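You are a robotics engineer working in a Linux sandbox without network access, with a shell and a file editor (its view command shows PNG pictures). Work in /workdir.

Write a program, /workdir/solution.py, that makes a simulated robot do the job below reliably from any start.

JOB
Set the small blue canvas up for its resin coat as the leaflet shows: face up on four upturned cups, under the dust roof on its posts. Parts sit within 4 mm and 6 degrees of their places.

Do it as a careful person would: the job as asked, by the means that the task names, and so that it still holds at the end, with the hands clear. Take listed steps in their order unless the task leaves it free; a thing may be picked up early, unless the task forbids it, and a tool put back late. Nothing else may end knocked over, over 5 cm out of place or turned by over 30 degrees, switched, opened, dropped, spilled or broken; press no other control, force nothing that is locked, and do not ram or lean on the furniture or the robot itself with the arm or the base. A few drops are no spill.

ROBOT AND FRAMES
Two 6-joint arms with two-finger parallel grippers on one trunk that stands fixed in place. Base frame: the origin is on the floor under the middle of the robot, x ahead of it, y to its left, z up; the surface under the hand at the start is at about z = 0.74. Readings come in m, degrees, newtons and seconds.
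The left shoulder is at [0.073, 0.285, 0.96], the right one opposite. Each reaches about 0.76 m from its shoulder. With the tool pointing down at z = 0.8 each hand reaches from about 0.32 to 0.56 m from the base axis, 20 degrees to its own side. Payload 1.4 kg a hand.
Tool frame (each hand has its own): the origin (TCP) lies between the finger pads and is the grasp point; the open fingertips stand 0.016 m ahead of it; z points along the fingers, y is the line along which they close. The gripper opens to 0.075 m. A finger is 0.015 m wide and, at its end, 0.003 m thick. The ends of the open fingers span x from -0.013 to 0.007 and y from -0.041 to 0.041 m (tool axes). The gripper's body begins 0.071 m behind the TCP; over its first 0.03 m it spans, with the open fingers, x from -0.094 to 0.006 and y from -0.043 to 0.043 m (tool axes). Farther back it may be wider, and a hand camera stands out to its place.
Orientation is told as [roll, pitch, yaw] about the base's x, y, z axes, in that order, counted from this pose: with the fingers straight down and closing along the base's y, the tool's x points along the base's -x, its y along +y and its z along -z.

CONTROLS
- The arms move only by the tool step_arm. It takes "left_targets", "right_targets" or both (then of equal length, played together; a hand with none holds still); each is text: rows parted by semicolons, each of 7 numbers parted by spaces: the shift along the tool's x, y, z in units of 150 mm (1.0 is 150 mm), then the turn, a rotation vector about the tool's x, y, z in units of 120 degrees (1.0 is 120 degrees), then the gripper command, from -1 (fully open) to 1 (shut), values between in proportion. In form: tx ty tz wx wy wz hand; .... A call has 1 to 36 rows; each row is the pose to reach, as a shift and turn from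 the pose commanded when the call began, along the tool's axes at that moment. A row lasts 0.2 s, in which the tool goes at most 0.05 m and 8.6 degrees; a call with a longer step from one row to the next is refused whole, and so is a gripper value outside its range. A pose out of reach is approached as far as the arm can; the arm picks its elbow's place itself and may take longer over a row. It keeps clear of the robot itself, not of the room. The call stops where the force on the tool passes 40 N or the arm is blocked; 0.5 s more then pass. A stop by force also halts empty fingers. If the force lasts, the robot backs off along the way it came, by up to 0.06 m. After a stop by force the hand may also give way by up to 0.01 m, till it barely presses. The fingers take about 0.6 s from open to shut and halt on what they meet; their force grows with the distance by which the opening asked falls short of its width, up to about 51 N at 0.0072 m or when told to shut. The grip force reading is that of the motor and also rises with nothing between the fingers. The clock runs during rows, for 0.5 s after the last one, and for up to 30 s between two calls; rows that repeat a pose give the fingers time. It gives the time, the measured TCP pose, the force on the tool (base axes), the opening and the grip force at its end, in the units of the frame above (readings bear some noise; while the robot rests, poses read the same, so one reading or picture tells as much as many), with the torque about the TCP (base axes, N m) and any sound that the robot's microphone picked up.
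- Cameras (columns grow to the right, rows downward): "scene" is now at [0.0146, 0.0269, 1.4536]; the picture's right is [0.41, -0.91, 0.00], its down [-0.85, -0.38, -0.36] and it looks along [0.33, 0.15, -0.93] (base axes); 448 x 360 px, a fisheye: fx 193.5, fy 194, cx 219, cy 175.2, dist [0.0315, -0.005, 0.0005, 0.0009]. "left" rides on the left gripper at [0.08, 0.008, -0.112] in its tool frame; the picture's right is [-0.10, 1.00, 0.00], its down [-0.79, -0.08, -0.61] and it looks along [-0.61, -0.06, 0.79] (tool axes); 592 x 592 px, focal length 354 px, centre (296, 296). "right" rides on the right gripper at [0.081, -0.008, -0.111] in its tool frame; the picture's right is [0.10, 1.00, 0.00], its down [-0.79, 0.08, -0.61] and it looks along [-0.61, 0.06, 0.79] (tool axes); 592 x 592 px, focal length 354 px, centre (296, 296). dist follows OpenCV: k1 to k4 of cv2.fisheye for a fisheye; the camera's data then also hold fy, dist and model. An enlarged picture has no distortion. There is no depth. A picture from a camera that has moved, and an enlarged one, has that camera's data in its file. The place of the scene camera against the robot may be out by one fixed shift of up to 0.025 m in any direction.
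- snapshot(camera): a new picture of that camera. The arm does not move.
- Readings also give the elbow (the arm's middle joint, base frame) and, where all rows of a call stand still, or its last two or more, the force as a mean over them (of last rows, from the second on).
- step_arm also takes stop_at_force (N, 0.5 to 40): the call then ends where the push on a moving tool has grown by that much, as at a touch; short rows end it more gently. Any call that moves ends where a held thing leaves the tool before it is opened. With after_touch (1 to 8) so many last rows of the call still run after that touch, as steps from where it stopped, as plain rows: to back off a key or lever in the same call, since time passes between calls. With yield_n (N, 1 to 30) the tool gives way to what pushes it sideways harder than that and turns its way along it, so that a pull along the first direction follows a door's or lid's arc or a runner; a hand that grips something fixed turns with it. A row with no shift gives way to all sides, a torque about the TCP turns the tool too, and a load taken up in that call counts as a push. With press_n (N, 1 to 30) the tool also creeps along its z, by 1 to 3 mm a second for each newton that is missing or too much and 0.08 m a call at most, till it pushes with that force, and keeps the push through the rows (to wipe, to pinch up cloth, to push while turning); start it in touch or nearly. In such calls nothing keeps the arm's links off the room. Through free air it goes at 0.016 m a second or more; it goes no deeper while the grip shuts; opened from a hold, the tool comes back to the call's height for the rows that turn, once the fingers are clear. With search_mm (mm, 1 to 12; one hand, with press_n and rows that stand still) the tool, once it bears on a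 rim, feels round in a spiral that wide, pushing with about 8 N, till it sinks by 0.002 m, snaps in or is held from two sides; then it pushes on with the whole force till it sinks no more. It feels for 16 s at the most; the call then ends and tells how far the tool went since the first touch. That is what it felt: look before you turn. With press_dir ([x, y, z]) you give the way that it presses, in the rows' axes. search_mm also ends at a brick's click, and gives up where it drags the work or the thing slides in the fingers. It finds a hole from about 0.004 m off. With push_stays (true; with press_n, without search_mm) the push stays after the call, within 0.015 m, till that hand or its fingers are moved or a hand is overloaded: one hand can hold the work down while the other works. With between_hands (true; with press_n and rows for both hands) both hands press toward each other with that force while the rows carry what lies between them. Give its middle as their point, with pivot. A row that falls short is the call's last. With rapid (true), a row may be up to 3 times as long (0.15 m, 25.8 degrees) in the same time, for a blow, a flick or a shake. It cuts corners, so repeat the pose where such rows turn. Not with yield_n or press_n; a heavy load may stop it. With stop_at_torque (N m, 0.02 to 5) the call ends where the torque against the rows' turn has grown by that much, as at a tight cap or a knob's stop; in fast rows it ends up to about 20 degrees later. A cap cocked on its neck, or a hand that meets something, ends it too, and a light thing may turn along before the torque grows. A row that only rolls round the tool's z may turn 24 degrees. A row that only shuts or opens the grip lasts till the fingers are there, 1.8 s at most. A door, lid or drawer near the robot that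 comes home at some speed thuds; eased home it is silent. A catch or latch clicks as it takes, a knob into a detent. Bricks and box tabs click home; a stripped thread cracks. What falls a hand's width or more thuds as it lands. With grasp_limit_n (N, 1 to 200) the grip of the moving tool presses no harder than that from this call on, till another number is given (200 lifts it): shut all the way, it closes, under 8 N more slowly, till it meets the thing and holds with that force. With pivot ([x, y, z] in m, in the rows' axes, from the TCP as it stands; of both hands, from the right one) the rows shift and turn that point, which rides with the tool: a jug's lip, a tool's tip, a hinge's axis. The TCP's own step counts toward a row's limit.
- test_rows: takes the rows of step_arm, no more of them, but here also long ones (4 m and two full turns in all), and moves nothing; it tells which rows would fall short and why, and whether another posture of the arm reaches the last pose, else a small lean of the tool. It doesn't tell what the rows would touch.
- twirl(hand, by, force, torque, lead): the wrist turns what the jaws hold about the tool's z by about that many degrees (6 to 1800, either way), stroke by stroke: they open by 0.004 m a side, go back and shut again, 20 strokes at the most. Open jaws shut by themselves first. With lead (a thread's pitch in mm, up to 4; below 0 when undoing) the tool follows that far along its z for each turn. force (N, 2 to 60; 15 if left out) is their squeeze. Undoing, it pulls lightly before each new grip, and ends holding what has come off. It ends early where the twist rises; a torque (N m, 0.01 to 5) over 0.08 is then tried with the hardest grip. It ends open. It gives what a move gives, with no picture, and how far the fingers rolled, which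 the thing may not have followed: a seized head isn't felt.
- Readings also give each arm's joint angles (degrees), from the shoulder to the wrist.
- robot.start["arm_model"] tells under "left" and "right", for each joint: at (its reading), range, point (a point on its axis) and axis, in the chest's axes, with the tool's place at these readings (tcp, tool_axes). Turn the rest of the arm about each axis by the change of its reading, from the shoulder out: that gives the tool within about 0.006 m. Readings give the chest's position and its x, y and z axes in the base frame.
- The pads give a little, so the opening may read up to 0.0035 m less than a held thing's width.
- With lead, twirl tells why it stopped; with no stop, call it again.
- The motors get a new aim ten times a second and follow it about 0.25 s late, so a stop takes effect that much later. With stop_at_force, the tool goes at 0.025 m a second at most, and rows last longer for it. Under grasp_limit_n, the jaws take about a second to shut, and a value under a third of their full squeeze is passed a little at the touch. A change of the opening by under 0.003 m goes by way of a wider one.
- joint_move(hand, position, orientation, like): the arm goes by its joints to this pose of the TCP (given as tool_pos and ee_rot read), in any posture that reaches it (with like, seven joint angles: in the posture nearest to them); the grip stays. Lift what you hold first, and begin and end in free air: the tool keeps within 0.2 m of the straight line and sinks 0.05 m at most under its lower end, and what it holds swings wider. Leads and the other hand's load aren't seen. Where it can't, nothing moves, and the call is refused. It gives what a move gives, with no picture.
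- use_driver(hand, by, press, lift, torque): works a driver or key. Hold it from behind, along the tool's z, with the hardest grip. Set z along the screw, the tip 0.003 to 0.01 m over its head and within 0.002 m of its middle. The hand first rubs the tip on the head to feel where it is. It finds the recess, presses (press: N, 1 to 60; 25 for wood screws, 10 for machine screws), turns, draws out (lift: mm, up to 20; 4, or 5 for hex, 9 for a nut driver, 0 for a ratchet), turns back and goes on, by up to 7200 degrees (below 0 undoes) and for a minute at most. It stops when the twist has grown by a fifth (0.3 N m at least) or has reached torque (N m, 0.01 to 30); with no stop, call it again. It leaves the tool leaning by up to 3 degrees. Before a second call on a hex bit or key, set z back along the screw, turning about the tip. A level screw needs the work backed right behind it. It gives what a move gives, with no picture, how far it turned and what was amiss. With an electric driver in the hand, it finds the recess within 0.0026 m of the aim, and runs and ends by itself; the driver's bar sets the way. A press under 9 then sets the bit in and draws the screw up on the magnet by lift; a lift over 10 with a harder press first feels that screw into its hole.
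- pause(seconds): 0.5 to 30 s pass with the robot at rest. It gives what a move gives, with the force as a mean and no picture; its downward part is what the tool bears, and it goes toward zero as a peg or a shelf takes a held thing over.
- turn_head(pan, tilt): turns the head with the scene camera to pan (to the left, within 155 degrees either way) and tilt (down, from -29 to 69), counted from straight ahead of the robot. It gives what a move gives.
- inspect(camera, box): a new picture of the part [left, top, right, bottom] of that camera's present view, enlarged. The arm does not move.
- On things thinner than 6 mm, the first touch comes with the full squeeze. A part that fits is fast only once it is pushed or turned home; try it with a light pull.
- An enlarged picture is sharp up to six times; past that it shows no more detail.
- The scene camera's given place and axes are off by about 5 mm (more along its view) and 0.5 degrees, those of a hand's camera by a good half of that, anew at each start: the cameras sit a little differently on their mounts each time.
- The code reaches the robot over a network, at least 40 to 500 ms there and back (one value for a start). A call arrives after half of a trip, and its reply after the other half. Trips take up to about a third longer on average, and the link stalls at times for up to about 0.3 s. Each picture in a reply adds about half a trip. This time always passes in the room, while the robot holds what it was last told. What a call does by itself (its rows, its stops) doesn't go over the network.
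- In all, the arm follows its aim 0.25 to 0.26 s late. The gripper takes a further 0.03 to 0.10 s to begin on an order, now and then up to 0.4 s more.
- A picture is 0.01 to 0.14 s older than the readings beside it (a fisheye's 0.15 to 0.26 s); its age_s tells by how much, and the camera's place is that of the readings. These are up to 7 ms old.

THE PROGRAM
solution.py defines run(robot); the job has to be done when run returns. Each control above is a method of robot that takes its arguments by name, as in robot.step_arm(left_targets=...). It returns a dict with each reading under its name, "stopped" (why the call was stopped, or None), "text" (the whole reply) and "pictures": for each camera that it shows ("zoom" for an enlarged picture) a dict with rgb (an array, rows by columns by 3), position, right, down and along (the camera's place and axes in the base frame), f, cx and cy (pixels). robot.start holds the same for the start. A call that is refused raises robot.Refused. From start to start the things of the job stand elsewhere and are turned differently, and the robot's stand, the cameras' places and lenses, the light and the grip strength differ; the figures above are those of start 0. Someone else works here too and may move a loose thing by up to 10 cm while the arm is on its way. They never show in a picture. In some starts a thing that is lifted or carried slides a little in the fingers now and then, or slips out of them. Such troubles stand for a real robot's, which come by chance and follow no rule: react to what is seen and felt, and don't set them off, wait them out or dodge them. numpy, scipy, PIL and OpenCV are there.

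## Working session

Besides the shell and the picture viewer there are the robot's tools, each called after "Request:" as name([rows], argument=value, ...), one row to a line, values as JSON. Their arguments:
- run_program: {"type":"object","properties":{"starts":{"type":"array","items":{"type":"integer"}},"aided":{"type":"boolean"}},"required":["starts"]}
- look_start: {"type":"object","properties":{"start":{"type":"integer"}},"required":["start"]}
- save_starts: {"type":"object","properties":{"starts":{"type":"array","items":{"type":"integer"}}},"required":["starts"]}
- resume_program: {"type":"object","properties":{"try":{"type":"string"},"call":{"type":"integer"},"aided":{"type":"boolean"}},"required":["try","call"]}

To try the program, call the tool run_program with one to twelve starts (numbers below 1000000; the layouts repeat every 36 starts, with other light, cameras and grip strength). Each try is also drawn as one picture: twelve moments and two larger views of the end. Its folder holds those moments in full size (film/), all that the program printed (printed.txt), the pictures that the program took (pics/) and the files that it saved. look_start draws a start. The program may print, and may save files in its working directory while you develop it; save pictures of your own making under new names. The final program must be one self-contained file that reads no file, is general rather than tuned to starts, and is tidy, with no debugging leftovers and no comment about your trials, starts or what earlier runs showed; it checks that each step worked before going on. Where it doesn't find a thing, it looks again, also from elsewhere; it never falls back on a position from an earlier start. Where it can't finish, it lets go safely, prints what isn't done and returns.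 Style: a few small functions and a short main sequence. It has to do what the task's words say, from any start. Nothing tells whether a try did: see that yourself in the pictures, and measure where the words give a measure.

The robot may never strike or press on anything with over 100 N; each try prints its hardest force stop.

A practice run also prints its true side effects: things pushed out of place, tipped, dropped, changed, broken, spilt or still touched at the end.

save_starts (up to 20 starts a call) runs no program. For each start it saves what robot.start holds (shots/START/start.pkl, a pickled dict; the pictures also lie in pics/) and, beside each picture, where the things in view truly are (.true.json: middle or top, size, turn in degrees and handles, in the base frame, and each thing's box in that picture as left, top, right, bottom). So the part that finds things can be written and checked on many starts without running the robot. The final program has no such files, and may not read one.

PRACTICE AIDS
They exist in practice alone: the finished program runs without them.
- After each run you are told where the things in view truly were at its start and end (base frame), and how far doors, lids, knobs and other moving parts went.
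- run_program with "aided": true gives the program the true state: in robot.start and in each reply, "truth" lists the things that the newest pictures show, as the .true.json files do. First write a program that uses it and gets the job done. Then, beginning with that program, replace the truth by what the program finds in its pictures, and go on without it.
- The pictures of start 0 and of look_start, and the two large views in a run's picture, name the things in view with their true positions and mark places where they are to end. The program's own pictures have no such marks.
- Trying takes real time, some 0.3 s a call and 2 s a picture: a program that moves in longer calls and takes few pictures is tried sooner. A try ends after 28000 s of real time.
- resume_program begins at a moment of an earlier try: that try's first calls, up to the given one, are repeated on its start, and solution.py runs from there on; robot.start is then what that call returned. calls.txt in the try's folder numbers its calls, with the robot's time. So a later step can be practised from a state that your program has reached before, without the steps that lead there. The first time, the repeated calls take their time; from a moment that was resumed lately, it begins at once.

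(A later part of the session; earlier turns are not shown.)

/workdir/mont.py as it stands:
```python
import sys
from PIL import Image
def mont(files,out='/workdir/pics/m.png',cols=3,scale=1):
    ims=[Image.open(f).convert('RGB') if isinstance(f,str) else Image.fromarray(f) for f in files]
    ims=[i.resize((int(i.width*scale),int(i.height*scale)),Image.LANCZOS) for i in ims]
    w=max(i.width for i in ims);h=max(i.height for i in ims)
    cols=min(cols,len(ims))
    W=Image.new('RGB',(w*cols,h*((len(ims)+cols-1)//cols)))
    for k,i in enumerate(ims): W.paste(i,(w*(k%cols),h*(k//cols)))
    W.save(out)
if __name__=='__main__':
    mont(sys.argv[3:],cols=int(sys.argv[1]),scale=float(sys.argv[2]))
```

View /workdir/pics/m.png

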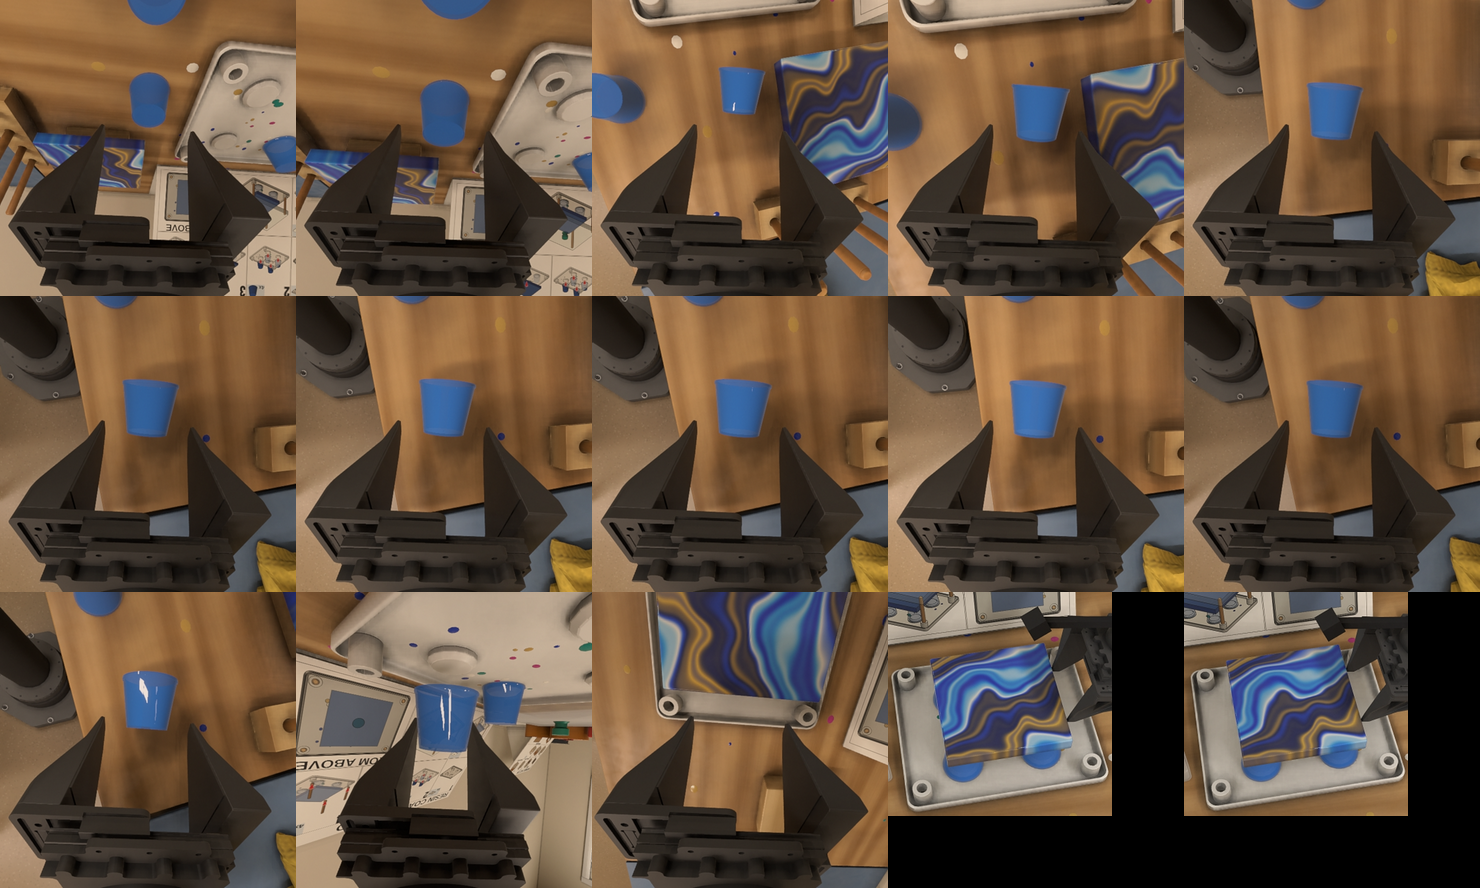

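```bash
cd /workdir && sed -n 1090,1262p solution.py
```

```text
SHORT = .009  # laid this far short of its place, the canvas's far edge comes down on the cups' flat tops
TOO_HARD = 60  # a strain at which a hand would meet a joint's limit or another part


def ways(bench, way, *what):
    """How each calibrated arm would do something, the least strain first."""
    arms = [arm for arm in bench.arms.values() if arm.calibrated]
    options = [(strain, arm, *how) for arm in arms for strain, *how in [way(arm, *what)]]
    return sorted([(TOO_HARD,)] + options, key=lambda option: option[0])


def least_strain(bench, way, *what):
    return ways(bench, way, *what)[0][0]


def easiest(bench, way, part):
    """The arm that does something with the least strain, and how it does it."""
    _, *how = ways(bench, way, part)[0]
    if not how:
        raise Trouble(f"no arm gets at the {part.name}")
    return how


TILTS, AROUND = np.r_[-10:85:5, 90:350:10], np.arange(-180, 180, 9)


def pinches(part):
    """Tool poses on a round part, by kind (height and tilt) and by side, and how unhandy each kind is."""
    upright = lean(part.at) < 20
    kinds = list(itertools.product(GRIPS[part.name][0], TILTS[TILTS < 70] if upright else TILTS))
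    grasps = np.array([shift(z=height) @ turn("z", AROUND) @ turn("y", -tilt) @ DOWN @ inv(PINCH)
                       for height, tilt in kinds])
    heights, tilts = np.transpose(kinds)
    slant = np.maximum(tilts - 30, 0) / 5 * (upright and part.name == "cup")  # held slantwise, its taper creeps
    return grasps, np.minimum(wrap(tilts) ** 2 / 900, 4) + 20 * heights + slant ** 2


def backed(tool, length):
    """Tool poses drawn back along the fingers or, where the camera hangs low behind them, more steeply."""
    low = (tool[..., 2, 0] < -.62) & (tool[..., 2, 3] < TABLE + .06)
    way = tool[..., 2] * np.where(low[..., None], [.22, .22, 1, 0], 1)
    return tool - length * (way / norm(way, axis=-1, keepdims=True))[..., None] * [0, 0, 0, 1]


def reaching(arm, part, at, grasps):
    """The strain of each grasp on a part at that pose: coming, holding and lifting, with its foot in sight."""
    _, opening, _, _, lift = GRIPS[part.name]
    sight = np.linspace(apply(at, [0, 0, .02]), (at @ grasps @ arm.mount)[..., :3, 3], 24)[2:12]
    screens = arm.obstacles(part, arm.bench.the("tray"), arm.bench.the("holder"))
    hidden = np.clip(1.5 - distance(sight, screens).min(0) / .008, 0, 1.5)
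    below = inv(grasps @ arm.mount) @ [0, 0, -.026, 1]
    unseen = np.maximum(np.degrees(np.arctan2(-below[..., 1], below[..., 2])) - 35, 0) * (lean(at) < 20)
    tools = [shift(z=lift) @ at @ grasps] + [backed(at @ grasps, back) for back in np.linspace(0, APPROACH, 4)]
    return arm.strain(np.array(tools), opening, part).max(0) + 6 * hidden ** 2 + .7 * unseen ** 2


def top_pinch(arm, part, *ends):
    """The easiest pinch that takes a part to its goal, or between two poses: its strain and the tool's pose on it."""
    grasps, unhandy = pinches(part)
    here, there = (reaching(arm, part, at, grasps) for at in ends or (part.at, arm.bench.goal(part)))
    alike = wrap(AROUND[:, None] - AROUND, part.period or 1) == 0
    strain = here + np.where(alike, there[:, None], np.inf).min(2) + unhandy[:, None]
    return strain.min(), grasps[np.unravel_index(strain.argmin(), strain.shape)]


def next_socket(bench, post):
    """A post's own socket or, if that is easier, a free one in which it can change hands."""
    def strain(place):
        stops = [post.at, tray @ place] + [tray @ post.place] * (place is not post.place)
        return sum(least_strain(bench, top_pinch, post, *ends) for ends in zip(stops, stops[1:]))
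    tray = bench.the("tray").at
    free = [other.place for other in bench.all("post") if not bench.seated(other, .02)]
    return min(free, key=strain) if strain(post.place) > 4 else post.place


def free_spots(bench, part):
    """Where a part can be laid: where it is, where it stood, and the roomiest spots amid the others."""
    others = [other for other in bench.parts if other is not part]
    homes = np.array([other.home[:2, 3] for other in others])
    grid = GRID[np.all((GRID[..., :2] > homes.min(0) + .03) & (GRID[..., :2] < homes.max(0) - .03), -1)]
    room = distance(grid + [0, 0, .01], [s for other in others for s in other.solids()])
    spots = [part.corners().mean(0), part.home[:3, 3]]
    while room.max() > part.corners(pose())[:, 2].mean() + .02:
        spots.append(grid[room.argmax()])
        room[norm(grid - spots[-1], axis=1) < .08] = 0
    return spots


def lying(part, spots):
    """Poses of a part on its side at these spots, heading all ways."""
    return np.concatenate([shift(*spot[:2], TABLE + .002) @ turn("z", np.arange(0, 360, 15)) @ FALLEN[part.name][0]
                           for spot in spots])


def half_way(arm, part):
    """For a fallen part, the easiest way to lay it so that it can be stood up: strain, grasp, the tool's last pose."""
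    grasps, _ = pinches(part)
    here, there = (reaching(arm, part, at, grasps) for at in (part.at, arm.bench.goal(part)))
    options, level = [], grasps[:, AROUND % 180 == 0]
    for rest in lying(part, free_spots(arm.bench, part)):
        laid = reaching(arm, part, rest, level)
        first, second = (strain.min(1) + laid.min(1) for strain in (here, there))
        kind = first.argmin()
        options.append((np.hypot(first.min(), second.min()), grasps[kind, here[kind].argmin()],
                        rest @ level[kind, laid[kind].argmin()]))
    return min(options, key=lambda option: option[0])


def into_the_open(arm, part):
    """The easiest way to take a fallen part, as it lies, to a roomier spot: strain, grasp, the tool's last pose."""
    grasps, (here, *spots) = pinches(part)[0], free_spots(arm.bench, part)[:3]
    there = shift(*(spots[-1] - here)[:2], TABLE + .002 - part.corners()[:, 2].min()) @ part.at
    strain = reaching(arm, part, part.at, grasps) + reaching(arm, part, there, grasps)
    grasp = grasps[np.unravel_index(strain.argmin(), strain.shape)]
    return strain.min(), grasp, there @ grasp


def rim_hook(arm, cup):
    """The easiest way to draw a cup to where it can be pinched: strain, tool pose, its way, the cup's last pose."""
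    tilts, rolls, shorts = np.array(list(itertools.product(range(40, 77, 3), (-90, 90), (0, .012, .024)))).T
    hooks = ([shift(.023 - short, 0, CUP_HEIGHT) for short in shorts]
             @ turn("y", -tilts) @ DOWN @ turn("z", rolls) @ inv(PINCH))
    others = [s for other in arm.bench.parts if other is not cup for s in other.solids()]
    options, (grasps, unhandy) = [(TOO_HARD,)], pinches(cup)
    for heading, length in itertools.product(turn("z", np.arange(-60, 61, 10)), (.04, .06, .08, .1)):
        way, play = np.outer([-length, .012], heading[:3, 0])
        tools, there = pose(cup.at[:3, 3]) @ heading @ hooks, pose(way + play) @ cup.at
        moves = np.array([shift(z=.04), pose(play / 2), pose(way)])
        strain = arm.strain(moves[:, None] @ tools, 0, cup).max(0) + (tilts - 45) / 10 + shorts / .001
        if strain.min() < TOO_HARD and distance(apply(there, cup.shell()), others).min() > .01:
            after = min(*reaching(arm, cup, there, grasps).min(1) + unhandy, 30 - 100 * length)
            options.append((strain.min() + after, tools[strain.argmin()], way, there))
    return min(options, key=lambda option: option[0])


def draw_near(bench, cup):
    """Lays the shut fingertips over the far rim of a far cup's top, and draws it along."""
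    arm, tool, way, there = easiest(bench, rim_hook, cup)
    arm.travel(shift(z=.04) @ tool, 0)
    arm.register(cup, .006)
    arm.glide(shift(z=.018) @ tool, settle=8)
    arm.register(cup, .003, needed=False)
    arm.glide(shift(z=-.004) @ tool, .002, 8)
    arm.step(way, settle=4)
    cup.at = there
    withdraw(arm, (0, 0, .04))


def take(arm, part, hold):
    """Shuts the fingers on a part and lifts it free."""
    _, _, force, width, lift = GRIPS[part.name]
    arm.grip(0, force, 8)
    if abs(arm.width() - width) > .0075:
        raise Trouble(f"the fingers missed the {part.name}")
    arm.held, arm.source, arm.taken, arm.hold = part, arm.tool(), hold, hold
    arm.step((0, 0, lift), settle=2)


def pinch(arm, part, grasp):
    """Comes down on a part, looking twice on the way, and takes it."""
    mark = arm.bench.base(part) if part.name == "post" else part
    arm.travel(backed(part.at @ grasp, APPROACH), GRIPS[part.name][1])
    arm.register(mark, .006)
    arm.glide(backed(part.at @ grasp, .03), settle=8)
    arm.register(mark, .002)
    arm.glide(part.at @ grasp)
    hold = inv(arm.tool()) @ part.at
    take(arm, part, shift(y=-(hold @ grasp @ PINCH)[1, 3]) @ hold)  # the fingers centre it


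def pick_from_above(bench, part):
    arm, grasp = easiest(bench, top_pinch, part)
    pinch(arm, part, grasp)
```

```bash
cd /workdir && sed -n 1365,1682p solution.py
```

```text
    if part.name == "roof":  # the head sees more of it; the wrist gives a little under its weight
        fit = bench.fit(head, part, shift(z=-.002) @ part.at, [.005, .005, 0, .7, .7, 4])
        part.at = fit.at if fit.share > .45 else part.at
    arm.hold = inv(arm.tool()) @ part.at


def hover(arm, target):
    arm.travel(target @ inv(arm.hold))
    arm.step((0, 0, 0), settle=10)
    feel(arm)


def bring(arm, part, height):
    """Carries a part over its place, turned the way that is easiest as it lies in the fingers."""
    turns = turn("z", np.arange(0, 360, part.period or 6))
    strain = reaching(arm, part, arm.bench.goal(part), turns @ inv(arm.hold))
    if strain.min() > TOO_HARD and part.name in FALLEN:
        lay_aside(arm, part)
        raise Trouble(f"the {part.name} has to be taken anew")
    part.stop = part.stop @ turns[strain.argmin()]
    hover(arm, shift(z=height + .018) @ arm.bench.goal(part))


def align(arm, target, tolerance):
    """Brings the held part to the target by sight; returns what is left of its offset."""
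    part = arm.held
    for gains in [(1, 1)] + [(.8, .5)] * 6:
        way = to_vector(inv(part.at) @ target)
        if norm(way[3:]) > 10 or norm(way[:2]) > .025:
            raise Trouble(f"the {part.name} has slid in the fingers")
        arm.glide(part.at @ from_vector(way * np.repeat(gains, 3)) @ inv(part.at) @ arm.aimed(), .004, 16)
        feel(arm)
        miss = (part.at - target)[:3, 3]
        if norm(miss[:2]) < tolerance and abs(miss[2]) < .004 and norm(to_vector(inv(part.at) @ target)[3:]) < 3:
            break
    if norm(miss[:2]) > 3 * tolerance:
        raise Trouble(f"the {part.name} does not come over its place")
    return miss


def withdraw(arm, way):
    """Shifts the tool that way, as far as the arm reaches."""
    poses = line(arm.aimed(), shift(*way) @ arm.aimed(), 10)
    poses = poses[np.minimum.accumulate(arm.slack(arm.solve(poses))) > -3]
    if len(poses):
        arm.glide(poses[-1], norm(way) / 9.5, 2)


def release(arm, opening):
    arm.held = None
    arm.grip(opening)
    withdraw(arm, (backed(arm.tool(), .05) - arm.tool())[:3, 3])


def put_down(arm, tool):
    """Lowers the held part until the tool has that pose, and lets go."""
    arm.travel(shift(z=.05) @ tool)
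    arm.glide(tool, .004)
    release(arm, GRIPS[arm.held.name][1])


def lay_aside(arm, part):
    """Lays a part that has swung in the fingers on its side on the table."""
    grasps, rests = turn("z", AROUND) @ inv(arm.hold), lying(part, free_spots(arm.bench, part)[1:])
    strain = np.array([reaching(arm, part, rest, grasps) + 20 * abs((rest @ grasps)[:, 2, 1]) for rest in rests])
    rest, grasp = np.unravel_index(strain.argmin(), strain.shape)
    put_down(arm, rests[rest] @ grasps[grasp])


def turn_round(bench, part):
    arm, grasp, tool = ways(bench, half_way, part)[0][1:] or easiest(bench, into_the_open, part)
    pinch(arm, part, grasp)
    put_down(arm, tool)


def set_down(arm, part):
    """Sets a cup on its pad or, in two stages because of its skirt, the roof on the posts."""
    heights, drop = ([SKIRT + .012, .009], .002) if part.name == "roof" else ([.012], 0)
    bring(arm, part, heights[0])
    for height in heights:
        miss = align(arm, shift(z=height) @ arm.bench.goal(part), .002)
    arm.step((0, 0, drop - heights[-1]) - .7 * miss, .002, 8)
    release(arm, GRIPS[part.name][1])


def plant(arm, post):
    """Lowers a post into its socket, at first by little, to see that it has not met the rim."""
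    bring(arm, post, SOCKET_DEPTH + .007)
    mouth = shift(z=SOCKET_DEPTH) @ arm.bench.goal(post)
    miss = align(arm, shift(z=.007) @ mouth, .0012)
    inward = np.cross((0, 0, 1), arm.frames(arm.aim)[0][:3, 1]) * INWARD[(post.tries - 1) % len(INWARD)]
    for aside in (inward - .6 * miss, -.5 * inward, 0 * inward, 0 * inward):
        sunk = (mouth - post.at)[2, 3]
        depth, pace, play = (SOCKET_DEPTH, .002, .008) if sunk > .0035 else (.007, .001, .003)
        if apart(post.at, mouth) > play or sunk > SOCKET_DEPTH - .004:
            break
        arm.step((*aside[:2], sunk - depth), pace, 8)
        arm.register(arm.bench.the("tray"), .002, needed=False)
        post.at = arm.tool() @ arm.hold
    if apart(post.at, mouth) > .008 or (mouth - post.at)[2, 3] < SOCKET_DEPTH / 2:
        raise Trouble("a post does not enter its socket")
    release(arm, GRIPS["post"][1])


def lay(arm, canvas):
    """Rests the canvas's far edge on the cups, a little short of its place, and lets the near edge down."""
    way = edge_ways(arm, arm.bench.goal(canvas), inv(arm.hold)[None], SHORT)[1][0]
    openings, poses = tipping(*way)
    hover(arm, shift(z=.037) @ poses[-1])
    align(arm, shift(z=.012) @ poses[-1], .002)
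    tools, lead = poses[::-1] @ inv(arm.hold), arm.lead()
    arm.glide(lead @ tools[0], .002, 6)
    arm.held, canvas.at = None, way[0]
    arm.glide(line(lead, pose(), len(tools)) @ tools, settle=10, opening=openings[::-1])
    withdraw(arm, arm.aimed()[:3, :3] @ OUTSIDE[:3, 3])


def edge_push(arm, canvas):
    """The easiest push of both fingertips on the edge that is farthest out: its strain, last pose and direction."""
    goal = arm.bench.goal(canvas)
    side = min(goal @ turn("z", np.arange(0, 360, 90)), key=lambda at: (inv(at) @ canvas.at)[0, 3])
    way = max(-apply(inv(side), canvas.corners())[:, 0].min() - CANVAS_HALF, 0) + .008
    finger = np.vstack([np.linspace(FINGER[i], FINGER[i + 1], 20) for i in (0, 3, 4)]) * [1, 0, 1]
    tilts, rolls = np.array([(tilt, 0) for tilt in range(30, 75, 5)] + [(tilt, 180) for tilt in range(-30, 60, 5)]).T
    ends = side @ turn("y", -tilts) @ DOWN @ turn("z", rolls)
    x, _, z = np.moveaxis(apply(inv(side) @ ends, finger), -1, 0)
    z -= z.min(1, keepdims=True)
    front = np.where(z < .012, x, -1)
    tips = apply(inv(side) @ ends, finger)[..., 2].min(1)
    ends[:, :3, 3] = apply(side, np.c_[-CANVAS_HALF - front.max(1), 0 * tips, .006 - tips])
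    overhang = np.maximum(np.where(rolls, 5, 45) - tilts, 0)
    starts = shift(*-way * side[:3, 0]) @ ends
    strain = (arm.strain(np.array([shift(z=.035) @ starts, starts, ends]), FULL_OPEN, canvas, .7).max(0)
              + (overhang / 20) ** 2)
    return strain.min(), ends[strain.argmin()], side[:3, 0], way


def nudge(bench, canvas):
    """Slides the canvas on the cups, watched from the head, until it is square and in place that way."""
    arm, end, along, way = easiest(bench, edge_push, canvas)
    start, goal = shift(*-way * along) @ end, bench.goal(canvas)
    arm.travel(shift(z=.035) @ start, FULL_OPEN)
    arm.register(bench.the("tray"), needed=False)
    arm.glide(start, .005, 8)
    way -= .005
    for _ in range(6):
        arm.step(way * along, .0015, 10)
        left = (end - arm.tool())[:3, 3] @ along
        guess = shift(*along * ((goal - canvas.at)[:3, 3] @ along - left + .001)) @ canvas.at
        fit = bench.refit(canvas, guess, 1.5 * NEARBY)
        way = min(left + .003, (goal - fit.at)[:3, 3] @ along - .0005)
        if way < .0007:
            break
    canvas.at = fit.at
    arm.step(-.008 * along, settle=0)
    withdraw(arm, (0, 0, .03))


# ---------------------------------------------------------------- the job

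# The leaflet's steps. Kind of part: its places in the tray, their height, how to pick and to put it.
STEPS = {"cup": (PADS, FLOOR, pick_from_above, set_down),
         "canvas": ([(0, 0)], FLOOR + CUP_HEIGHT, pick_by_edge, lay),
         "post": (SOCKETS, FLOOR, pick_from_above, plant),
         "roof": ([(0, 0)], FLOOR + POST_LENGTH - SKIRT, pick_from_above, set_down)}
TOLERANCE = {"cup": .0032, "canvas": .0022, "post": .005, "roof": .0027}
TRIES, KNOCKS = 10, 3  # it gives up after so many tries at one part, or stops by force in all


def plan(bench):
    """Gives each part its place, the farthest first, and lists the parts in their order."""
    def remoteness(at):
        return apart(at, links("right", np.zeros(6))[0])
    order = []
    for name, (spots, height, _, _) in STEPS.items():
        parts = sorted(bench.all(name), key=lambda part: remoteness(part.at), reverse=name == "cup")
        places = sorted((shift(*spot, height) for spot in spots), key=lambda at: -remoteness(bench.the("tray").at @ at))
        for part, place in zip(parts, places):
            part.place = part.stop = place
        order += parts
    return order


def back_off(arm):
    """Gets a hand clear after a trouble, with what it still holds; what it has lost is expected below."""
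    part, bench = arm.held, arm.bench
    if part or abs(arm.aim - arm.rest).max() > 3:
        bench.call("pause", seconds=1.5)
        if part and arm.width() > .005:
            return withdraw(arm, (0, 0, .035))
        if part:
            part.at = bench.resting(part, part.at)
        release(arm, max(arm.opening, min(arm.width() + .03, FULL_OPEN)))


def fallen(bench, part):
    return part.name in FALLEN and lean(part.at) > 45 and not bench.carrier(part)


def in_doubt(bench, part):
    """Whether a round part leans, or a cup is still off its pad after a try."""
    failed = part.name == "cup" and part.tries > 1 and not bench.seated(part, .01)
    return part.name in FALLEN and (lean(part.at) > 10 or failed) and not bench.carrier(part)


def hemmed_in(bench, cup):
    """Whether a fallen cup, off its place, lies so close to others that no hand gets at it cleanly."""
    return fallen(bench, cup) and apart(cup.at, bench.goal(cup)) > .07 and all(
        reaching(arm, cup, cup.at, pinches(cup)[0]).min() > 12 for arm in bench.arms.values())


def easier_after(bench, way, part):
    """Whether a part is much easier to pinch and stand in its place once it has been shifted that way."""
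    direct = least_strain(bench, top_pinch, part)
    return direct > 9 and direct >= min(least_strain(bench, way, part) + 9, TOO_HARD)


def can_nudge(bench, canvas):
    return bench.seated(canvas, .045) and least_strain(bench, edge_push, canvas) < TOO_HARD / 2


def move(bench, part, aside):
    """One try at bringing a part to its place or nearer to it or, if it is to go aside, back to where it was."""
    tray, (_, _, pick, put) = bench.the("tray"), STEPS[part.name]
    part.tries += 1
    for needed in (tray, bench.base(part), part):
        if needed.lost:
            bench.scout(needed)
        needed.touched = True
    if in_doubt(bench, part) and bench.lookouts(part):
        bench.examine(part)
    if aside or not bench.carrier(part):
        part.stop = inv(tray.at) @ part.home if aside else part.place
    if fallen(bench, part) and part.name == "post":  # either end can be its foot
        part.at = min(part.at @ shift(z=POST_LENGTH) @ DOWN, part.at,
                      key=lambda at: least_strain(bench, top_pinch, part, at, bench.goal(part)))
    if fallen(bench, part) and easier_after(bench, half_way, part):
        turn_round(bench, part)
    elif part.name == "cup" and lean(part.at) < 10 and not bench.carrier(part) and easier_after(bench, rim_hook, part):
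        draw_near(bench, part)
    elif part.name == "canvas" and not aside and can_nudge(bench, part):
        nudge(bench, part)
    elif aside or not bench.seated(part, TOLERANCE[part.name]):
        if not bench.carrier(part):
            part.stop = next_socket(bench, part) if part.name == "post" else part.stop
            pick(bench, part)
        put(bench.carrier(part), part)
        part.at = bench.goal(part)


def undone(bench, order):
    """The parts that are not in place; one that was, or that has had many tries, may lie a little farther off."""
    for part in order:
        part.done = bench.seated(part, TOLERANCE[part.name] + .0009 * (part.done or part.tries > TRIES / 2))
    return [part for part in order if not part.done]


def defer(bench, order):
    """Lets a cup that is hemmed in change turns and places with the next one."""
    due = [part for part in undone(bench, order) if part.name == "cup"]
    if len(due) > 1 and hemmed_in(bench, due[0]) and not hemmed_in(bench, due[1]):
        first, second = due[:2]
        i, j = order.index(first), order.index(second)
        order[i], order[j], first.place, second.place = second, first, second.place, first.place
        first.stop = first.place


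def work(bench, order):
    """Moves the part in hand, else the first that is due or what covers it, and then looks at all again."""
    while due := undone(bench, order):
        part = next(filter(bench.carrier, order), bench.cover(due[0]) or due[0])
        if part.tries == TRIES or bench.knocks >= KNOCKS:
            return
        if not attempt(move, bench, part, part.name in COVERS.get(due[0].name, [])):
            for arm in bench.arms.values():
                attempt(back_off, arm)
        if not bench.carrier(part) or part.tries % 2 == 0:
            attempt(bench.update)
            defer(bench, order)


def attempt(action, *arguments):
    try:
        action(*arguments)
    except Trouble as trouble:
        print("Trouble:", trouble)
        return False
    return True


def prepare(bench):
    """Maps the table, again with the head turned otherwise where a part is not seen, and calibrates the arms."""
    for pan, tilt in [(-10, 58), (-25, 52), (-8, 55)]:
        mapped = attempt(bench.survey, pan, tilt)
        if mapped and not any(part.lost for part in bench.parts):
            break
    if not mapped or bench.the("tray").lost:
        raise Trouble("the tray and the parts are not to be found")
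    for arm, _ in itertools.product(bench.arms.values(), range(3)):
        if not (arm.calibrated or attempt(arm.calibrate)):
            attempt(bench.update)


def clear_hands(bench):
    for arm in bench.arms.values():
        if arm.held:
            attempt(put_down, arm, arm.source)
        attempt(arm.park)


def run(robot):
    bench, left = Bench(robot), list(STEPS)
    if attempt(prepare, bench):
        order = plan(bench)
        work(bench, order)
        left = [part.name for part in undone(bench, order)]
    clear_hands(bench)
    print("Not in place: " + ", ".join(left) if left else "The canvas lies on its cups under the roof.")
```

```bash
cd /workdir && ls; ls src; cat build.sh; cat src/dev.py; ls -ld --time-style=full-iso runs/07[2-4]* | awk '{print $7,$9}'
```

```text
__pycache__
a1.py
a10.py
a2.py
a3.py
a4.py
a5.py
a6.py
a7.py
a8.py
a9.py
b1.py
b2.py
b3.py
b4.py
b5.py
b6.py
b7.py
b8.py
b9.py
build.sh
c1.py
c2.py
c3.py
c4.py
c5.py
c6.py
cal.pkl
d1.py
d10.py
d2.py
d3.py
d4.py
d5.py
d6.py
d7.py
d8.py
d9.py
ds.sh
dump.py
dump.txt
e1.py
e2.py
e3.py
e4.py
e5.py
e6.py
e7.py
ed.py
ev.sh
f1.py
f2.py
f3.py
f4.py
f5.py
f6.py
fallen.pkl
fin.py
h1.py
h10.py
h11.py
h2.py
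h3.py
h4.py
h5.py
h6.py
h7.py
h8.py
h9.py
heldposts.pkl
jit.py
jit2.py
jit3.py
lay.py
lg.sh
lib.py
log.txt
lying.pkl
mkresume.py
mont.py
p1.py
p2.py
p3.py
p4.py
pics
postpicks.pkl
r1.txt
r2.txt
reg.py
runs
shots
show.py
sl.sh
solution.py
solution_044.py
solution_049.py
solution_056.py
solution_068.py
solution_070.py
solution_073.py
solution_074.py
src
src_ctx10a
src_ctx10b
src_ctx10c_drag
src_ctx11a
src_ctx11b
src_ctx2
src_ctx3
src_ctx4
src_ctx5
src_ctx6
src_ctx7
src_ctx8
src_ctx8b
src_ctx9
st.py
start0
sum.py
t1.py
10_geom.py
20_vision.py
30_shapes.py
40_kin.py
50_arm.py
60_bench.py
70_handle.py
80_job.py
base0.py
dbg.py
dev.py
drop.py
kin0.py
mot0.py
t_all.py
t_cal.py
t_cup.py
t_dith.py
t_post.py
x1.py
x2.py
x3.py
#!/bin/bash
# build.sh [extra files appended]; without extras: the final program, log lines stripped
cd /workdir
if [ $# = 0 ]; then cat src/[1-9]*.py | grep -v '^ *log(' > solution.py; else cat src/[1-9]*.py "$@" > solution.py; fi
python3 - <<'P'
import re
s=open('/workdir/solution.py').read()
s=re.sub(r'\n{4,}','\n\n\n',s)
s=re.sub(r'\n\n\n(    def )',r'\n\n\1',s)
s=re.sub(r'\n+(# -{20,})',r'\n\n\n\1',s)
open('/workdir/solution.py','w').write(s.rstrip()+'\n')
P
python3 -m py_compile solution.py


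# ======== development logging (not part of the final program)
import pickle, sys, os, time, traceback
np.set_printoptions(precision=1, suppress=True, linewidth=200)
MM = np.array([1000, 1000, 1000, 1, 1, 1])
_log = open('log.txt', 'w'); _S = dict(n=0, call=0, truth=[], bench=None)
def log(*a):
    b = _S['bench']
    print(f"[{_S['call']} {b.now['time_s'] if b else 0:.0f}s]", *a, file=_log, flush=True)
def brief(at): return f"{(at[:3,3]*1000).round(1)} yaw {yaw(at):.1f} lean {lean(at):.1f}"
def _err(part, at, t):
    b = _S['bench']; tr = [x for x in _S['truth'] if x['name'] == 'drip tray']
    if tr: _S['tray'] = tr[0]
    if not b.all('tray') or 'tray' not in _S or not t['size']: return ''
    return 1000 * (apply(at, [0, 0, t['size'][2] / 2]) - apply(b.the('tray').at, [0, 0, .013]) - t['centre'] + _S['tray']['centre'])
_fit0 = Fit.__init__
def _fit(self, view, shape, guess, spread, before=None):
    _fit0(self, view, shape, guess, spread, before); views = [view]
    fr = sys._getframe(1); names = []; part = None
    while fr and len(names) < 4:
        names += [fr.f_code.co_name] * (fr.f_code.co_name not in ('fit', '<genexpr>', 'fit_held', 'fit_views', '<listcomp>')); part = part or fr.f_locals.get('part'); fr = fr.f_back
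    if 'seek' in names or names[0] == 'examine' or (names[0] == 'find_held' and 'holds' in sys._getframe(4 + (sys._getframe(4).f_code.co_name == '<listcomp>')).f_locals): return
    if names[0] == 'update' and (self.hidden or (self.share > .5 and apart(self.at, guess) < .002)): return
    _S['n'] += 1; nm = getattr(part, 'name', '')
    t = [x for x in _S['truth'] if nm and x['name'].split()[-1] == nm]
    t = min(t, key=lambda x: norm(np.array(x['centre'][:2]) - self.at[:2, 3])) if t else None
    log(f"  fit{_S['n']} {names[1]}/{names[0]} {nm} sh {self.share:.2f} n {self.count} {brief(self.at)} d {((self.at-guess)[:3,3]*1000).round(1)}",
        f"T {[round(c*1000) for c in t['centre']]} {t['yaw']} {t['tilt']} E {_err(part, self.at, t)}" if t else '')
    ims = []
    for v in views:
        e = shape((inv(self.at) @ v.at)[:3, 3])
        if not len(e): continue
        px = v.pixels(apply(self.at, e[:, :3])); ok = sample(v.free, px[None])[0] > 0
        img = np.ascontiguousarray(v.rgb, np.uint8).copy()
        cv2.drawContours(img, cv2.findContours(v.free, cv2.RETR_LIST, cv2.CHAIN_APPROX_SIMPLE)[0], -1, (255, 255, 0), 1)
        for p in px[ok]: cv2.circle(img, (int(p[0] * 16), int(p[1] * 16)), 12, (255, 0, 0), -1, cv2.LINE_AA, 4)
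        ims.append(np.pad(img, ((0, max(0, 592 - img.shape[0])), (0, 0), (0, 0)))[:592])
    if ims: cv2.imwrite(f"fit{_S['n']:03d}.jpg", np.hstack(ims)[..., ::-1], [cv2.IMWRITE_JPEG_QUALITY, 90])
    b = _S['bench']
    with open('fits.pkl', 'ab') as f:
        pickle.dump(dict(n=_S['n'], name=nm, by=names, guess=guess, spread=spread, at=self.at, share=self.share, truth=_S['truth'],
                     parts=[(p.name, p.at, p is part) for p in b.parts] if b else [],
                     views=[(cv2.imencode('.png', np.dstack([np.uint8(v.rgb), v.free]))[1], v.at, v.f, v.centre) for v in views]), f)
Fit.__init__ = _fit
_call0 = Bench.call
def _call(self, control, **k):
    _S['bench'] = self; _S['call'] += 1
    r = _call0(self, control, **k)
    if r.get('truth') and r.get('pictures'): _S['truth'] = r['truth']
    if hasattr(self, 'arms') and self.parts:
        with open('states.pkl', 'ab') as f:
            pickle.dump((_S['call'], dict(head=self.head, fisheye={**self.fisheye, 'rgb': None},
                parts=[{k: v for k, v in vars(p).items() if k not in ('edges', 'body', 'period', 'warmth', 'last_view')} for p in self.parts],
                arms={s: {**{k: v for k, v in vars(a).items() if k not in ('bench', 'lens')}, 'held': self.parts.index(a.held) if a.held else None} for s, a in self.arms.items()})), f)
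    if r.get('stopped'): log('STOPPED', control, r['stopped'])
    snd = [l for l in r['text'].splitlines() if 'sound' in l.lower() or 'heard' in l.lower()]
    if snd: log('SOUND', snd)
    return r
Bench.call = _call
def _trouble(self, *a):
    Exception.__init__(self, *a); log('TROUBLE', *a)
Trouble.__init__ = _trouble
_learn0 = Arm.learn
def _learn(self, s):
    _learn0(self, s); log('  learn', self.side, 'err', self.error * ([1] * 6 + [1000] * 3))
Arm.learn = _learn
_play0 = Arm.play
def _play(self, path, *a, **k):
    try: _play0(self, path, *a, **k)
    finally:
        n = self.bench.now; t = self.tool(); c = self.frames(self.aim)[-1]
        log(f" {sys._getframe(2).f_code.co_name}/{sys._getframe(1).f_code.co_name} {self.side[0]} n{len(path)}", t[:3, 3] * 1000, 'lag', (t - c)[:3, 3] * 1000, 'q', self.joints().round(0).astype(int),
            f"w {self.width()*1000:.1f} g {n[self.side+'_finger_force']} F", n[self.side + '_force'])
Arm.play = _play
_move0 = move
def move(bench, part, *a):
    log('==', part.name, brief(part.at), '->', brief(bench.goal(part)))
    return _move0(bench, part, *a)
_survey0 = Bench.survey
def _survey(self, *a):
    _survey0(self, *a); pickle.dump(_S['truth'], open('truth0.pkl', 'wb'))
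Bench.survey = _survey
def restore(robot):
    import base64
    st = pickle.loads(base64.b64decode(STATE)); b = Bench.__new__(Bench); b.robot = robot; b.knocks = 0; b.now = robot.pause(seconds=.5); _S['call'] = CALL0 + 1
    b.head, b.fisheye, b.parts, b.arms = st['head'], {**st['fisheye'], 'rgb': np.zeros((360, 448, 3))}, [], {}
    LENS = {s: robot.snapshot(camera=s)['pictures'][s] for s in ('left', 'right', 'scene')}; robot.start['pictures'] = LENS; _S['call'] += 3
    for d in st['parts']:
        b.parts.append(Part(d['name'])); vars(b.parts[-1]).update(d)
    for s, d in st['arms'].items():
        a = b.arms[s] = Arm.__new__(Arm); vars(a).update(d); a.bench = b; a.lens = LENS[s]; a.held = None if d['held'] is None else b.parts[d['held']]
    _S['bench'] = b
    for p in b.parts: p.last_view = View(dict(rgb=np.random.randint(0, 255, (560, 1240, 3)), f=1, cx=0, cy=0), pose())
    return b, [p for name in STEPS for p in sorted(b.all(name), key=lambda p: -apart(b.goal(p), links('right', np.zeros(6))[0]))]

_held0 = find_held
def find_held(arm, *a):
    f = _held0(arm, *a); d = to_vector(inv(arm.tool() @ arm.taken) @ f.at) * MM
    if norm(d[:3]) > 6 or norm(d[3:]) > 5: log(f"   SLID {arm.held.name} sh {f.share:.2f} n {f.count} stray {f.stray:.0f}", brief(f.at), d)
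    return f
_ex0 = Bench.examine
def _examine(self, part):
    was = brief(part.at); _sv = self.settle_on
    def settle(p, fits, e):
        f = fits[0]; t = [x for x in _S['truth'] if x['name'].split()[-1] == p.name]
        t = min(t, key=lambda x: norm(np.array(x['centre'][:2]) - p.corners(f.at).mean(0)[:2])) if t else None
        log('  EXAMINE', p.name, f'sh {f.share:.2f}', brief(f.at), f"T {t['tilt']} E {_err(p, f.at, t)}" if t else '')
        return _sv(p, fits, e)
    self.settle_on = settle
    try: _ex0(self, part)
    finally: del self.settle_on
Bench.examine = _examine
07:28:30.968066017 runs/072_start209
07:42:36.568101683 runs/073_start218
07:42:48.780102198 runs/073_start220
07:44:13.748105782 runs/073_start223
07:44:18.640105989 runs/073_start245
07:42:51.500102313 runs/073_start258
07:44:31.988106552 runs/073_start260
07:59:02.900143285 runs/074_start289
08:01:06.500148498 runs/074_start297
08:01:49.768150323 runs/074_start30
08:00:19.040146497 runs/074_start301
08:07:30.388164690 runs/074_start307
07:58:26.188141737 runs/074_start31
07:57:41.816139865 runs/074_start32
08:02:11.664151247 runs/074_start33
08:01:22.680149181 runs/074_start34
08:01:53.904150498 runs/074_start35
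```

```bash
cd /workdir && cat st.py mkresume.py lg.sh; grep -n "log(" src/7*.py src/8*.py; ./build.sh src/dev.py
```

```text
from lay import *
def state(run,call):
    with open(f'/workdir/runs/{run}/states.pkl','rb') as f:
        while True:
            n,st=pickle.load(f)
            if n==call+1: break
    b=Bench.__new__(Bench); b.head=st['head']; b.parts=[]; b.arms={}
    for d in st['parts']: b.parts.append(Part(d['name'])); vars(b.parts[-1]).update(d)
    for s,d in st['arms'].items():
        a=b.arms[s]=FakeArm(b,s); vars(a).update(d); a.held=None if d['held'] is None else b.parts[d['held']]
    return b
def closest(arm,q,opening,n=4):
    c,r=arm_balls(arm.frames(q),opening); out=[]
    for p in arm.bench.parts+[None]:
        d=distance(c,p.solids() if p else ROOM)-r; i=d.argmin(); out.append((round(d[i]*1000),p.name if p else 'room',(apply(inv(arm.frames(q)[-1]),c[i])*1000).round().tolist()))
    return sorted(out)[:n]
log=lambda *a:None
"""mkresume.py RUN CALL [snippet]: solution.py that resumes after CALL with the state just before call CALL+1."""
import sys,pickle,base64,subprocess
run,call=sys.argv[1],int(sys.argv[2])
with open(f'runs/{run}/states.pkl','rb') as f:
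    while True:
        try: n,st=pickle.load(f)
        except EOFError: break
        if n==call+1: break
body=open(sys.argv[3]).read() if len(sys.argv)>3 else 'def run(robot):\n    work(*restore(robot))\n'
open('/tmp/res.py','w').write(f"STATE={base64.b64encode(pickle.dumps(st))!r}\nCALL0={call}\n"+body)
subprocess.run(['./build.sh','src/dev.py','/tmp/res.py'])
#!/bin/bash
# lg.sh run from-pattern [exclude]
sed -n "/$2/,\$p" /workdir/runs/$1/log.txt | grep -v "${3:-pick/\|take/\|park/\|plant/enter\|release/}" | sed 's/  */ /g' | cut -c1-170
src/70_handle.py:30:    log('   easiest', how[0].side, round(_, 1))
src/70_handle.py:149:    log('   way', way * 1000, 'tilt', round(180 - lean(tool)))
src/70_handle.py:227:    log('   way', round(yaw(way[0])), way[1], 'slant', round(np.degrees(np.arctan2(grasp[1, 2], grasp[0, 2]))))
src/70_handle.py:321:        log('   miss', miss * 1000, to_vector(inv(part.at) @ target)[3:])
src/70_handle.py:371:    log('sunk to', brief(part.at))
src/70_handle.py:389:        log('   foot', (post.at - mouth)[:3, 3] * 1000)
src/70_handle.py:398:    log('   lay', round(yaw(way[0])), way[1])
src/70_handle.py:433:    log('   push', along, round(way * 1000), 'tool z', end[:3, 2], 'x', end[:3, 0])
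src/70_handle.py:444:        log('   left', round(left * 1000, 1), round(way * 1000, 1))
```

Request:
run_program(starts=[307], aided=true)

```text
start 307: the program ran to its end; ended at 818 s after 401 calls; force stops 0; side effects: none; picture: runs/075_start307/film.png
truly, at the start (base frame, m): drip tray middle [0.486, -0.105, 0.753], turned -90.0 degrees; riser cup middle [0.34, -0.296, 0.762], turned -102.0 degrees; riser cup middle [0.45, -0.291, 0.762], turned -110.0 degrees; riser cup middle [0.367, -0.537, 0.762], turned -12.0 degrees; riser cup middle [0.332, -0.142, 0.762], turned 100.0 degrees; small blue canvas middle [0.584, -0.366, 0.784], turned -90.0 degrees; roof post middle [0.482, -0.486, 0.804], turned -94.0 degrees; roof post middle [0.526, -0.489, 0.804], turned -94.0 degrees; roof post middle [0.57, -0.492, 0.804], turned -94.0 degrees; roof post middle [0.613, -0.496, 0.804], turned -94.0 degrees; dust roof middle [0.508, 0.168, 0.766], turned -80.0 degrees; yellow t-shirt middle [0.493, -0.731, 0.766], its own corners (two of the hem, then the upper outer ends) [[0.511, -0.739, 0.741], [0.477, -0.681, 0.741], [0.455, -0.644, 0.745], [0.559, -0.804, 0.741]], the middle of its top edge [0.492, -0.616, 0.741], 24% lying open; post holder middle [0.548, -0.491, 0.753], turned -94.0 degrees
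truly, at the end (base frame, m): drip tray middle [0.485, -0.105, 0.753], turned -90.0 degrees; riser cup middle [0.437, -0.155, 0.766], turned -78.0 degrees; riser cup middle [0.435, -0.055, 0.766], turned 107.0 degrees; small blue canvas middle [0.485, -0.106, 0.798], turned 1.0 degrees; roof post middle [0.57, 0.0, 0.804], turned -63.0 degrees; roof post middle [0.571, -0.21, 0.804], turned -60.0 degrees; roof post middle [0.4, -0.001, 0.804], turned -24.0 degrees; roof post middle [0.401, -0.211, 0.804], turned -54.0 degrees; dust roof middle [0.484, -0.107, 0.87], turned -90.0 degrees; brown carton back bottom flap middle [0.372, 0.715, 0.751], turned to 0.0 degrees (shut 90.0, open 0.0); brown carton back wall middle [0.461, 0.715, 0.751], turned to 178.0 degrees (shut 90.0, open 0.0); red tape gun middle [0.495, 0.439, 0.769], turned 10.0 degrees
truly, parts that move: brown carton back bottom flap turns from 90 (shut) to 0 (open) degrees: 0 at the start, 0 to 0 on the way, 0 at the end; brown carton right bottom flap turns from 90 (shut) to 0 (open) degrees: -0 at the start, -0 to -0 on the way, -0 at the end; brown carton right wall turns from 90 (shut) to 0 (open) degrees: 2 at the start, 2 to 2 on the way, 2 at the end; brown carton back wall turns from 90 (shut) to 0 (open) degrees: 178 at the start, 178 to 178 on the way, 178 at the end
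The canvas lies on its cups under the roof.
```

```bash
cd /workdir && cp solution_074.py solution.py && cat lay.py lib.py | head -70; grep "==\|easiest" runs/075_start307/log.txt | head -12; cat runs/074_start307/pics/196_right.json; echo; for n in 137 167 196 225 254 282 310 338; do python3 -c "
import json;d=json.load(open('runs/074_start307/pics/${n}_right.json'));print($n,{k:d[k] for k in d if k in('position','right','along')})"; done; grep -n "FALLEN =" -A4 solution.py; grep -n "GRIPS =" -B2 -A5 solution.py
```

```text
from lib import *
def truth(n):
    out=[]
    for f in glob.glob(f'/workdir/shots/{n}/pics/*.true.json'):
        d=json.load(open(f)); d=d if isinstance(d,list) else d.get('things',d.get('truth'))
        out+=d
    for run in sorted(glob.glob('/workdir/runs/*_start*')):
        if int(run.split('start')[1])%36==n and glob.glob(run+'/truth0.pkl'): out+=pickle.load(open(run+'/truth0.pkl','rb')); break
    u=[]
    for t in out:
        if not any(x['name']==t['name'] and norm(np.subtract(x['centre'],t['centre']))<.01 for x in u): u.append(t)
    return u
def layout(n):
    P=[]
    for t in truth(n):
        nm=t['name'].split()[-1]
        if t['name'] in('drip tray','riser cup','small blue canvas','dust roof','roof post','coating leaflet'):
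            z=TABLE+{'canvas':BLOCK_TOP,'post':FLOOR}.get(nm,0)
            P.append(Part(nm,shift(*t['centre'][:2],z)@turn('z',t['yaw'] if nm not in('cup','post') else 0)))
    g=lambda nm:[p for p in P if p.name==nm]
    if g('canvas'): P.append(Part('block',g('canvas')[0].at@shift(z=-BLOCK_TOP)))
    if len(g('post'))==4: P.append(Part('holder',shift(*np.mean([p.at[:2,3] for p in g('post')],0),TABLE)@turn('z',90)))
    return P
class FakeArm(Arm):
    def __init__(s,b,side):
        s.bench,s.side=b,side; s.error=np.zeros(9); s.local=pose(); s.held=None; s.rest=s.aim=np.array([75.*SIDES[side],-2,100,74,0,0])
        k=-SIDES[side]; s.mount=campose(dict(position=[.08,-.008*k,-.112],right=[.1*k,1,0],down=[-.79,.08*k,-.61],along=[-.61,.06*k,.79])); s.calibrated=True
    def joints(s): return s.aim
    def width(s): return .04
def fake(n):
    b=Bench.__new__(Bench); b.parts=layout(n); b.arms={s:FakeArm(b,s) for s in SIDES}; return b
if __name__=='__main__':
    for n in range(24):
        b=fake(n); f=lambda p:f"({p.at[0,3]*100:.0f},{p.at[1,3]*100:.0f}"+(f"|{yaw(p.at):.0f})" if p.period else ")")
        print(n,*[nm[:4]+''.join(f(p) for p in b.all(nm)) for nm in('tray','canvas','holder','roof','leaflet','cup')])
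import glob,pickle,sys,json,time
for f in sorted(glob.glob('/workdir/src/[1-9]*.py'))+['/workdir/src/dbg.py']: exec(compile(open(f).read(),f,'exec'))
from mont import mont
np.set_printoptions(precision=2,suppress=True,linewidth=200)
MM=np.array([1000,1000,1000,1,1,1])
[41 101s] == cup [ 354.  -541.6  740. ] yaw -0.0 lean 0.0 -> [523.  -59.7 744. ] yaw 90.0 lean 0.0
[41 101s]    easiest right 1.6
[76 157s] == cup [ 437.4 -295.2  740. ] yaw -0.0 lean 0.0 -> [ 523.2 -159.5  744. ] yaw 90.0 lean 0.0
[76 157s]    easiest right 1.1
[104 215s] == cup [ 319.3 -147.1  740. ] yaw -0.0 lean 0.0 -> [423.3 -59.6 744. ] yaw 90.0 lean 0.0
[104 215s]    easiest right 0.8
[135 276s] == cup [ 326.7 -300.5  740. ] yaw -0.0 lean 0.0 -> [ 423.4 -159.6  744. ] yaw 90.0 lean 0.0
[135 276s]    easiest right 0.7
[163 331s] == canvas [ 571.  -370.2  775. ] yaw 0.3 lean 0.0 -> [ 473.5 -109.5  789. ] yaw 90.0 lean 0.0
[163 331s]    easiest right 9.9
[189 399s] == canvas [ 472.6 -116.   789. ] yaw 89.8 lean 0.0 -> [ 473.6 -109.5  789. ] yaw 90.0 lean 0.0
[189 399s]    easiest right 0.7
{"position": [0.3282, -0.4385, 0.9229], "right": [0.9938, -0.103, 0.0419], "down": [-0.1076, -0.9861, 0.1266], "along": [0.0283, -0.1303, -0.991], "f": 354.5, "cx": 296.0, "cy": 296.0, "age_s": 0.048}
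137 {'position': [0.4279, -0.2991, 0.9178], 'right': [0.9655, -0.1418, 0.2182], 'along': [0.1733, -0.2751, -0.9457]}
167 {'position': [0.3323, -0.4367, 0.9237], 'right': [0.9987, -0.0232, 0.045], 'along': [0.0414, -0.1389, -0.9894]}
196 {'position': [0.3282, -0.4385, 0.9229], 'right': [0.9938, -0.103, 0.0419], 'along': [0.0283, -0.1303, -0.991]}
225 {'position': [0.3283, -0.4381, 0.9221], 'right': [0.9942, -0.0954, 0.0497], 'along': [0.036, -0.1411, -0.9894]}
254 {'position': [0.3279, -0.4376, 0.9214], 'right': [0.991, -0.1234, 0.0532], 'along': [0.0358, -0.139, -0.9897]}
282 {'position': [0.3196, -0.4383, 0.9217], 'right': [0.9976, -0.0493, 0.0491], 'along': [0.0417, -0.1413, -0.9891]}
310 {'position': [0.3211, -0.4358, 0.923], 'right': [0.9908, -0.1284, 0.0431], 'along': [0.0255, -0.1351, -0.9905]}
338 {'position': [0.3239, -0.462, 0.9176], 'right': [0.9765, -0.2061, 0.0634], 'along': [0.0652, 0.0018, -0.9979]}
812:FALLEN = {"cup": [shift(-.02, 0, .0255) @ turn("y", 98), shift(z=CUP_HEIGHT) @ DOWN, shift(z=.01) @ turn("y", 22)],
813-          "post": [shift(-.06, 0, .008) @ turn("y", 90), shift(-.055, 0, .006) @ turn("y", 66)]}
814-# Round a fallen part's supposed axis: angles off it with the number of guesses at each, and their spread.
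815-CONES = {"cup": ([(0, 1), (45, 5), (90, 8), (135, 5), (180, 1)], 15), "post": ([(0, 1), (12, 6), (25, 10)], 6)}
816-
1084-
1085-# name: heights of the pinch, opening on the way, grip force, width when held, lift that frees it
1086:GRIPS = {"cup": ([.033], .07, 10, .044, .025), "post": ([.075, .087, .099], .036, 60, .012, .045),
1087-         "roof": ([.042], .06, 60, .028, .06), "canvas": ([], FULL_OPEN, 20, CANVAS_THICK, .045)}
1088-APPROACH = .07  # the length of the straight way to a pinch
1089-OUTSIDE = shift(z=-.034)  # from a finger under the canvas to one clear of it
1090-SHORT = .009  # laid this far short of its place, the canvas's far edge comes down on the cups' flat tops
1091-TOO_HARD = 60  # a strain at which a hand would meet a joint's limit or another part
```

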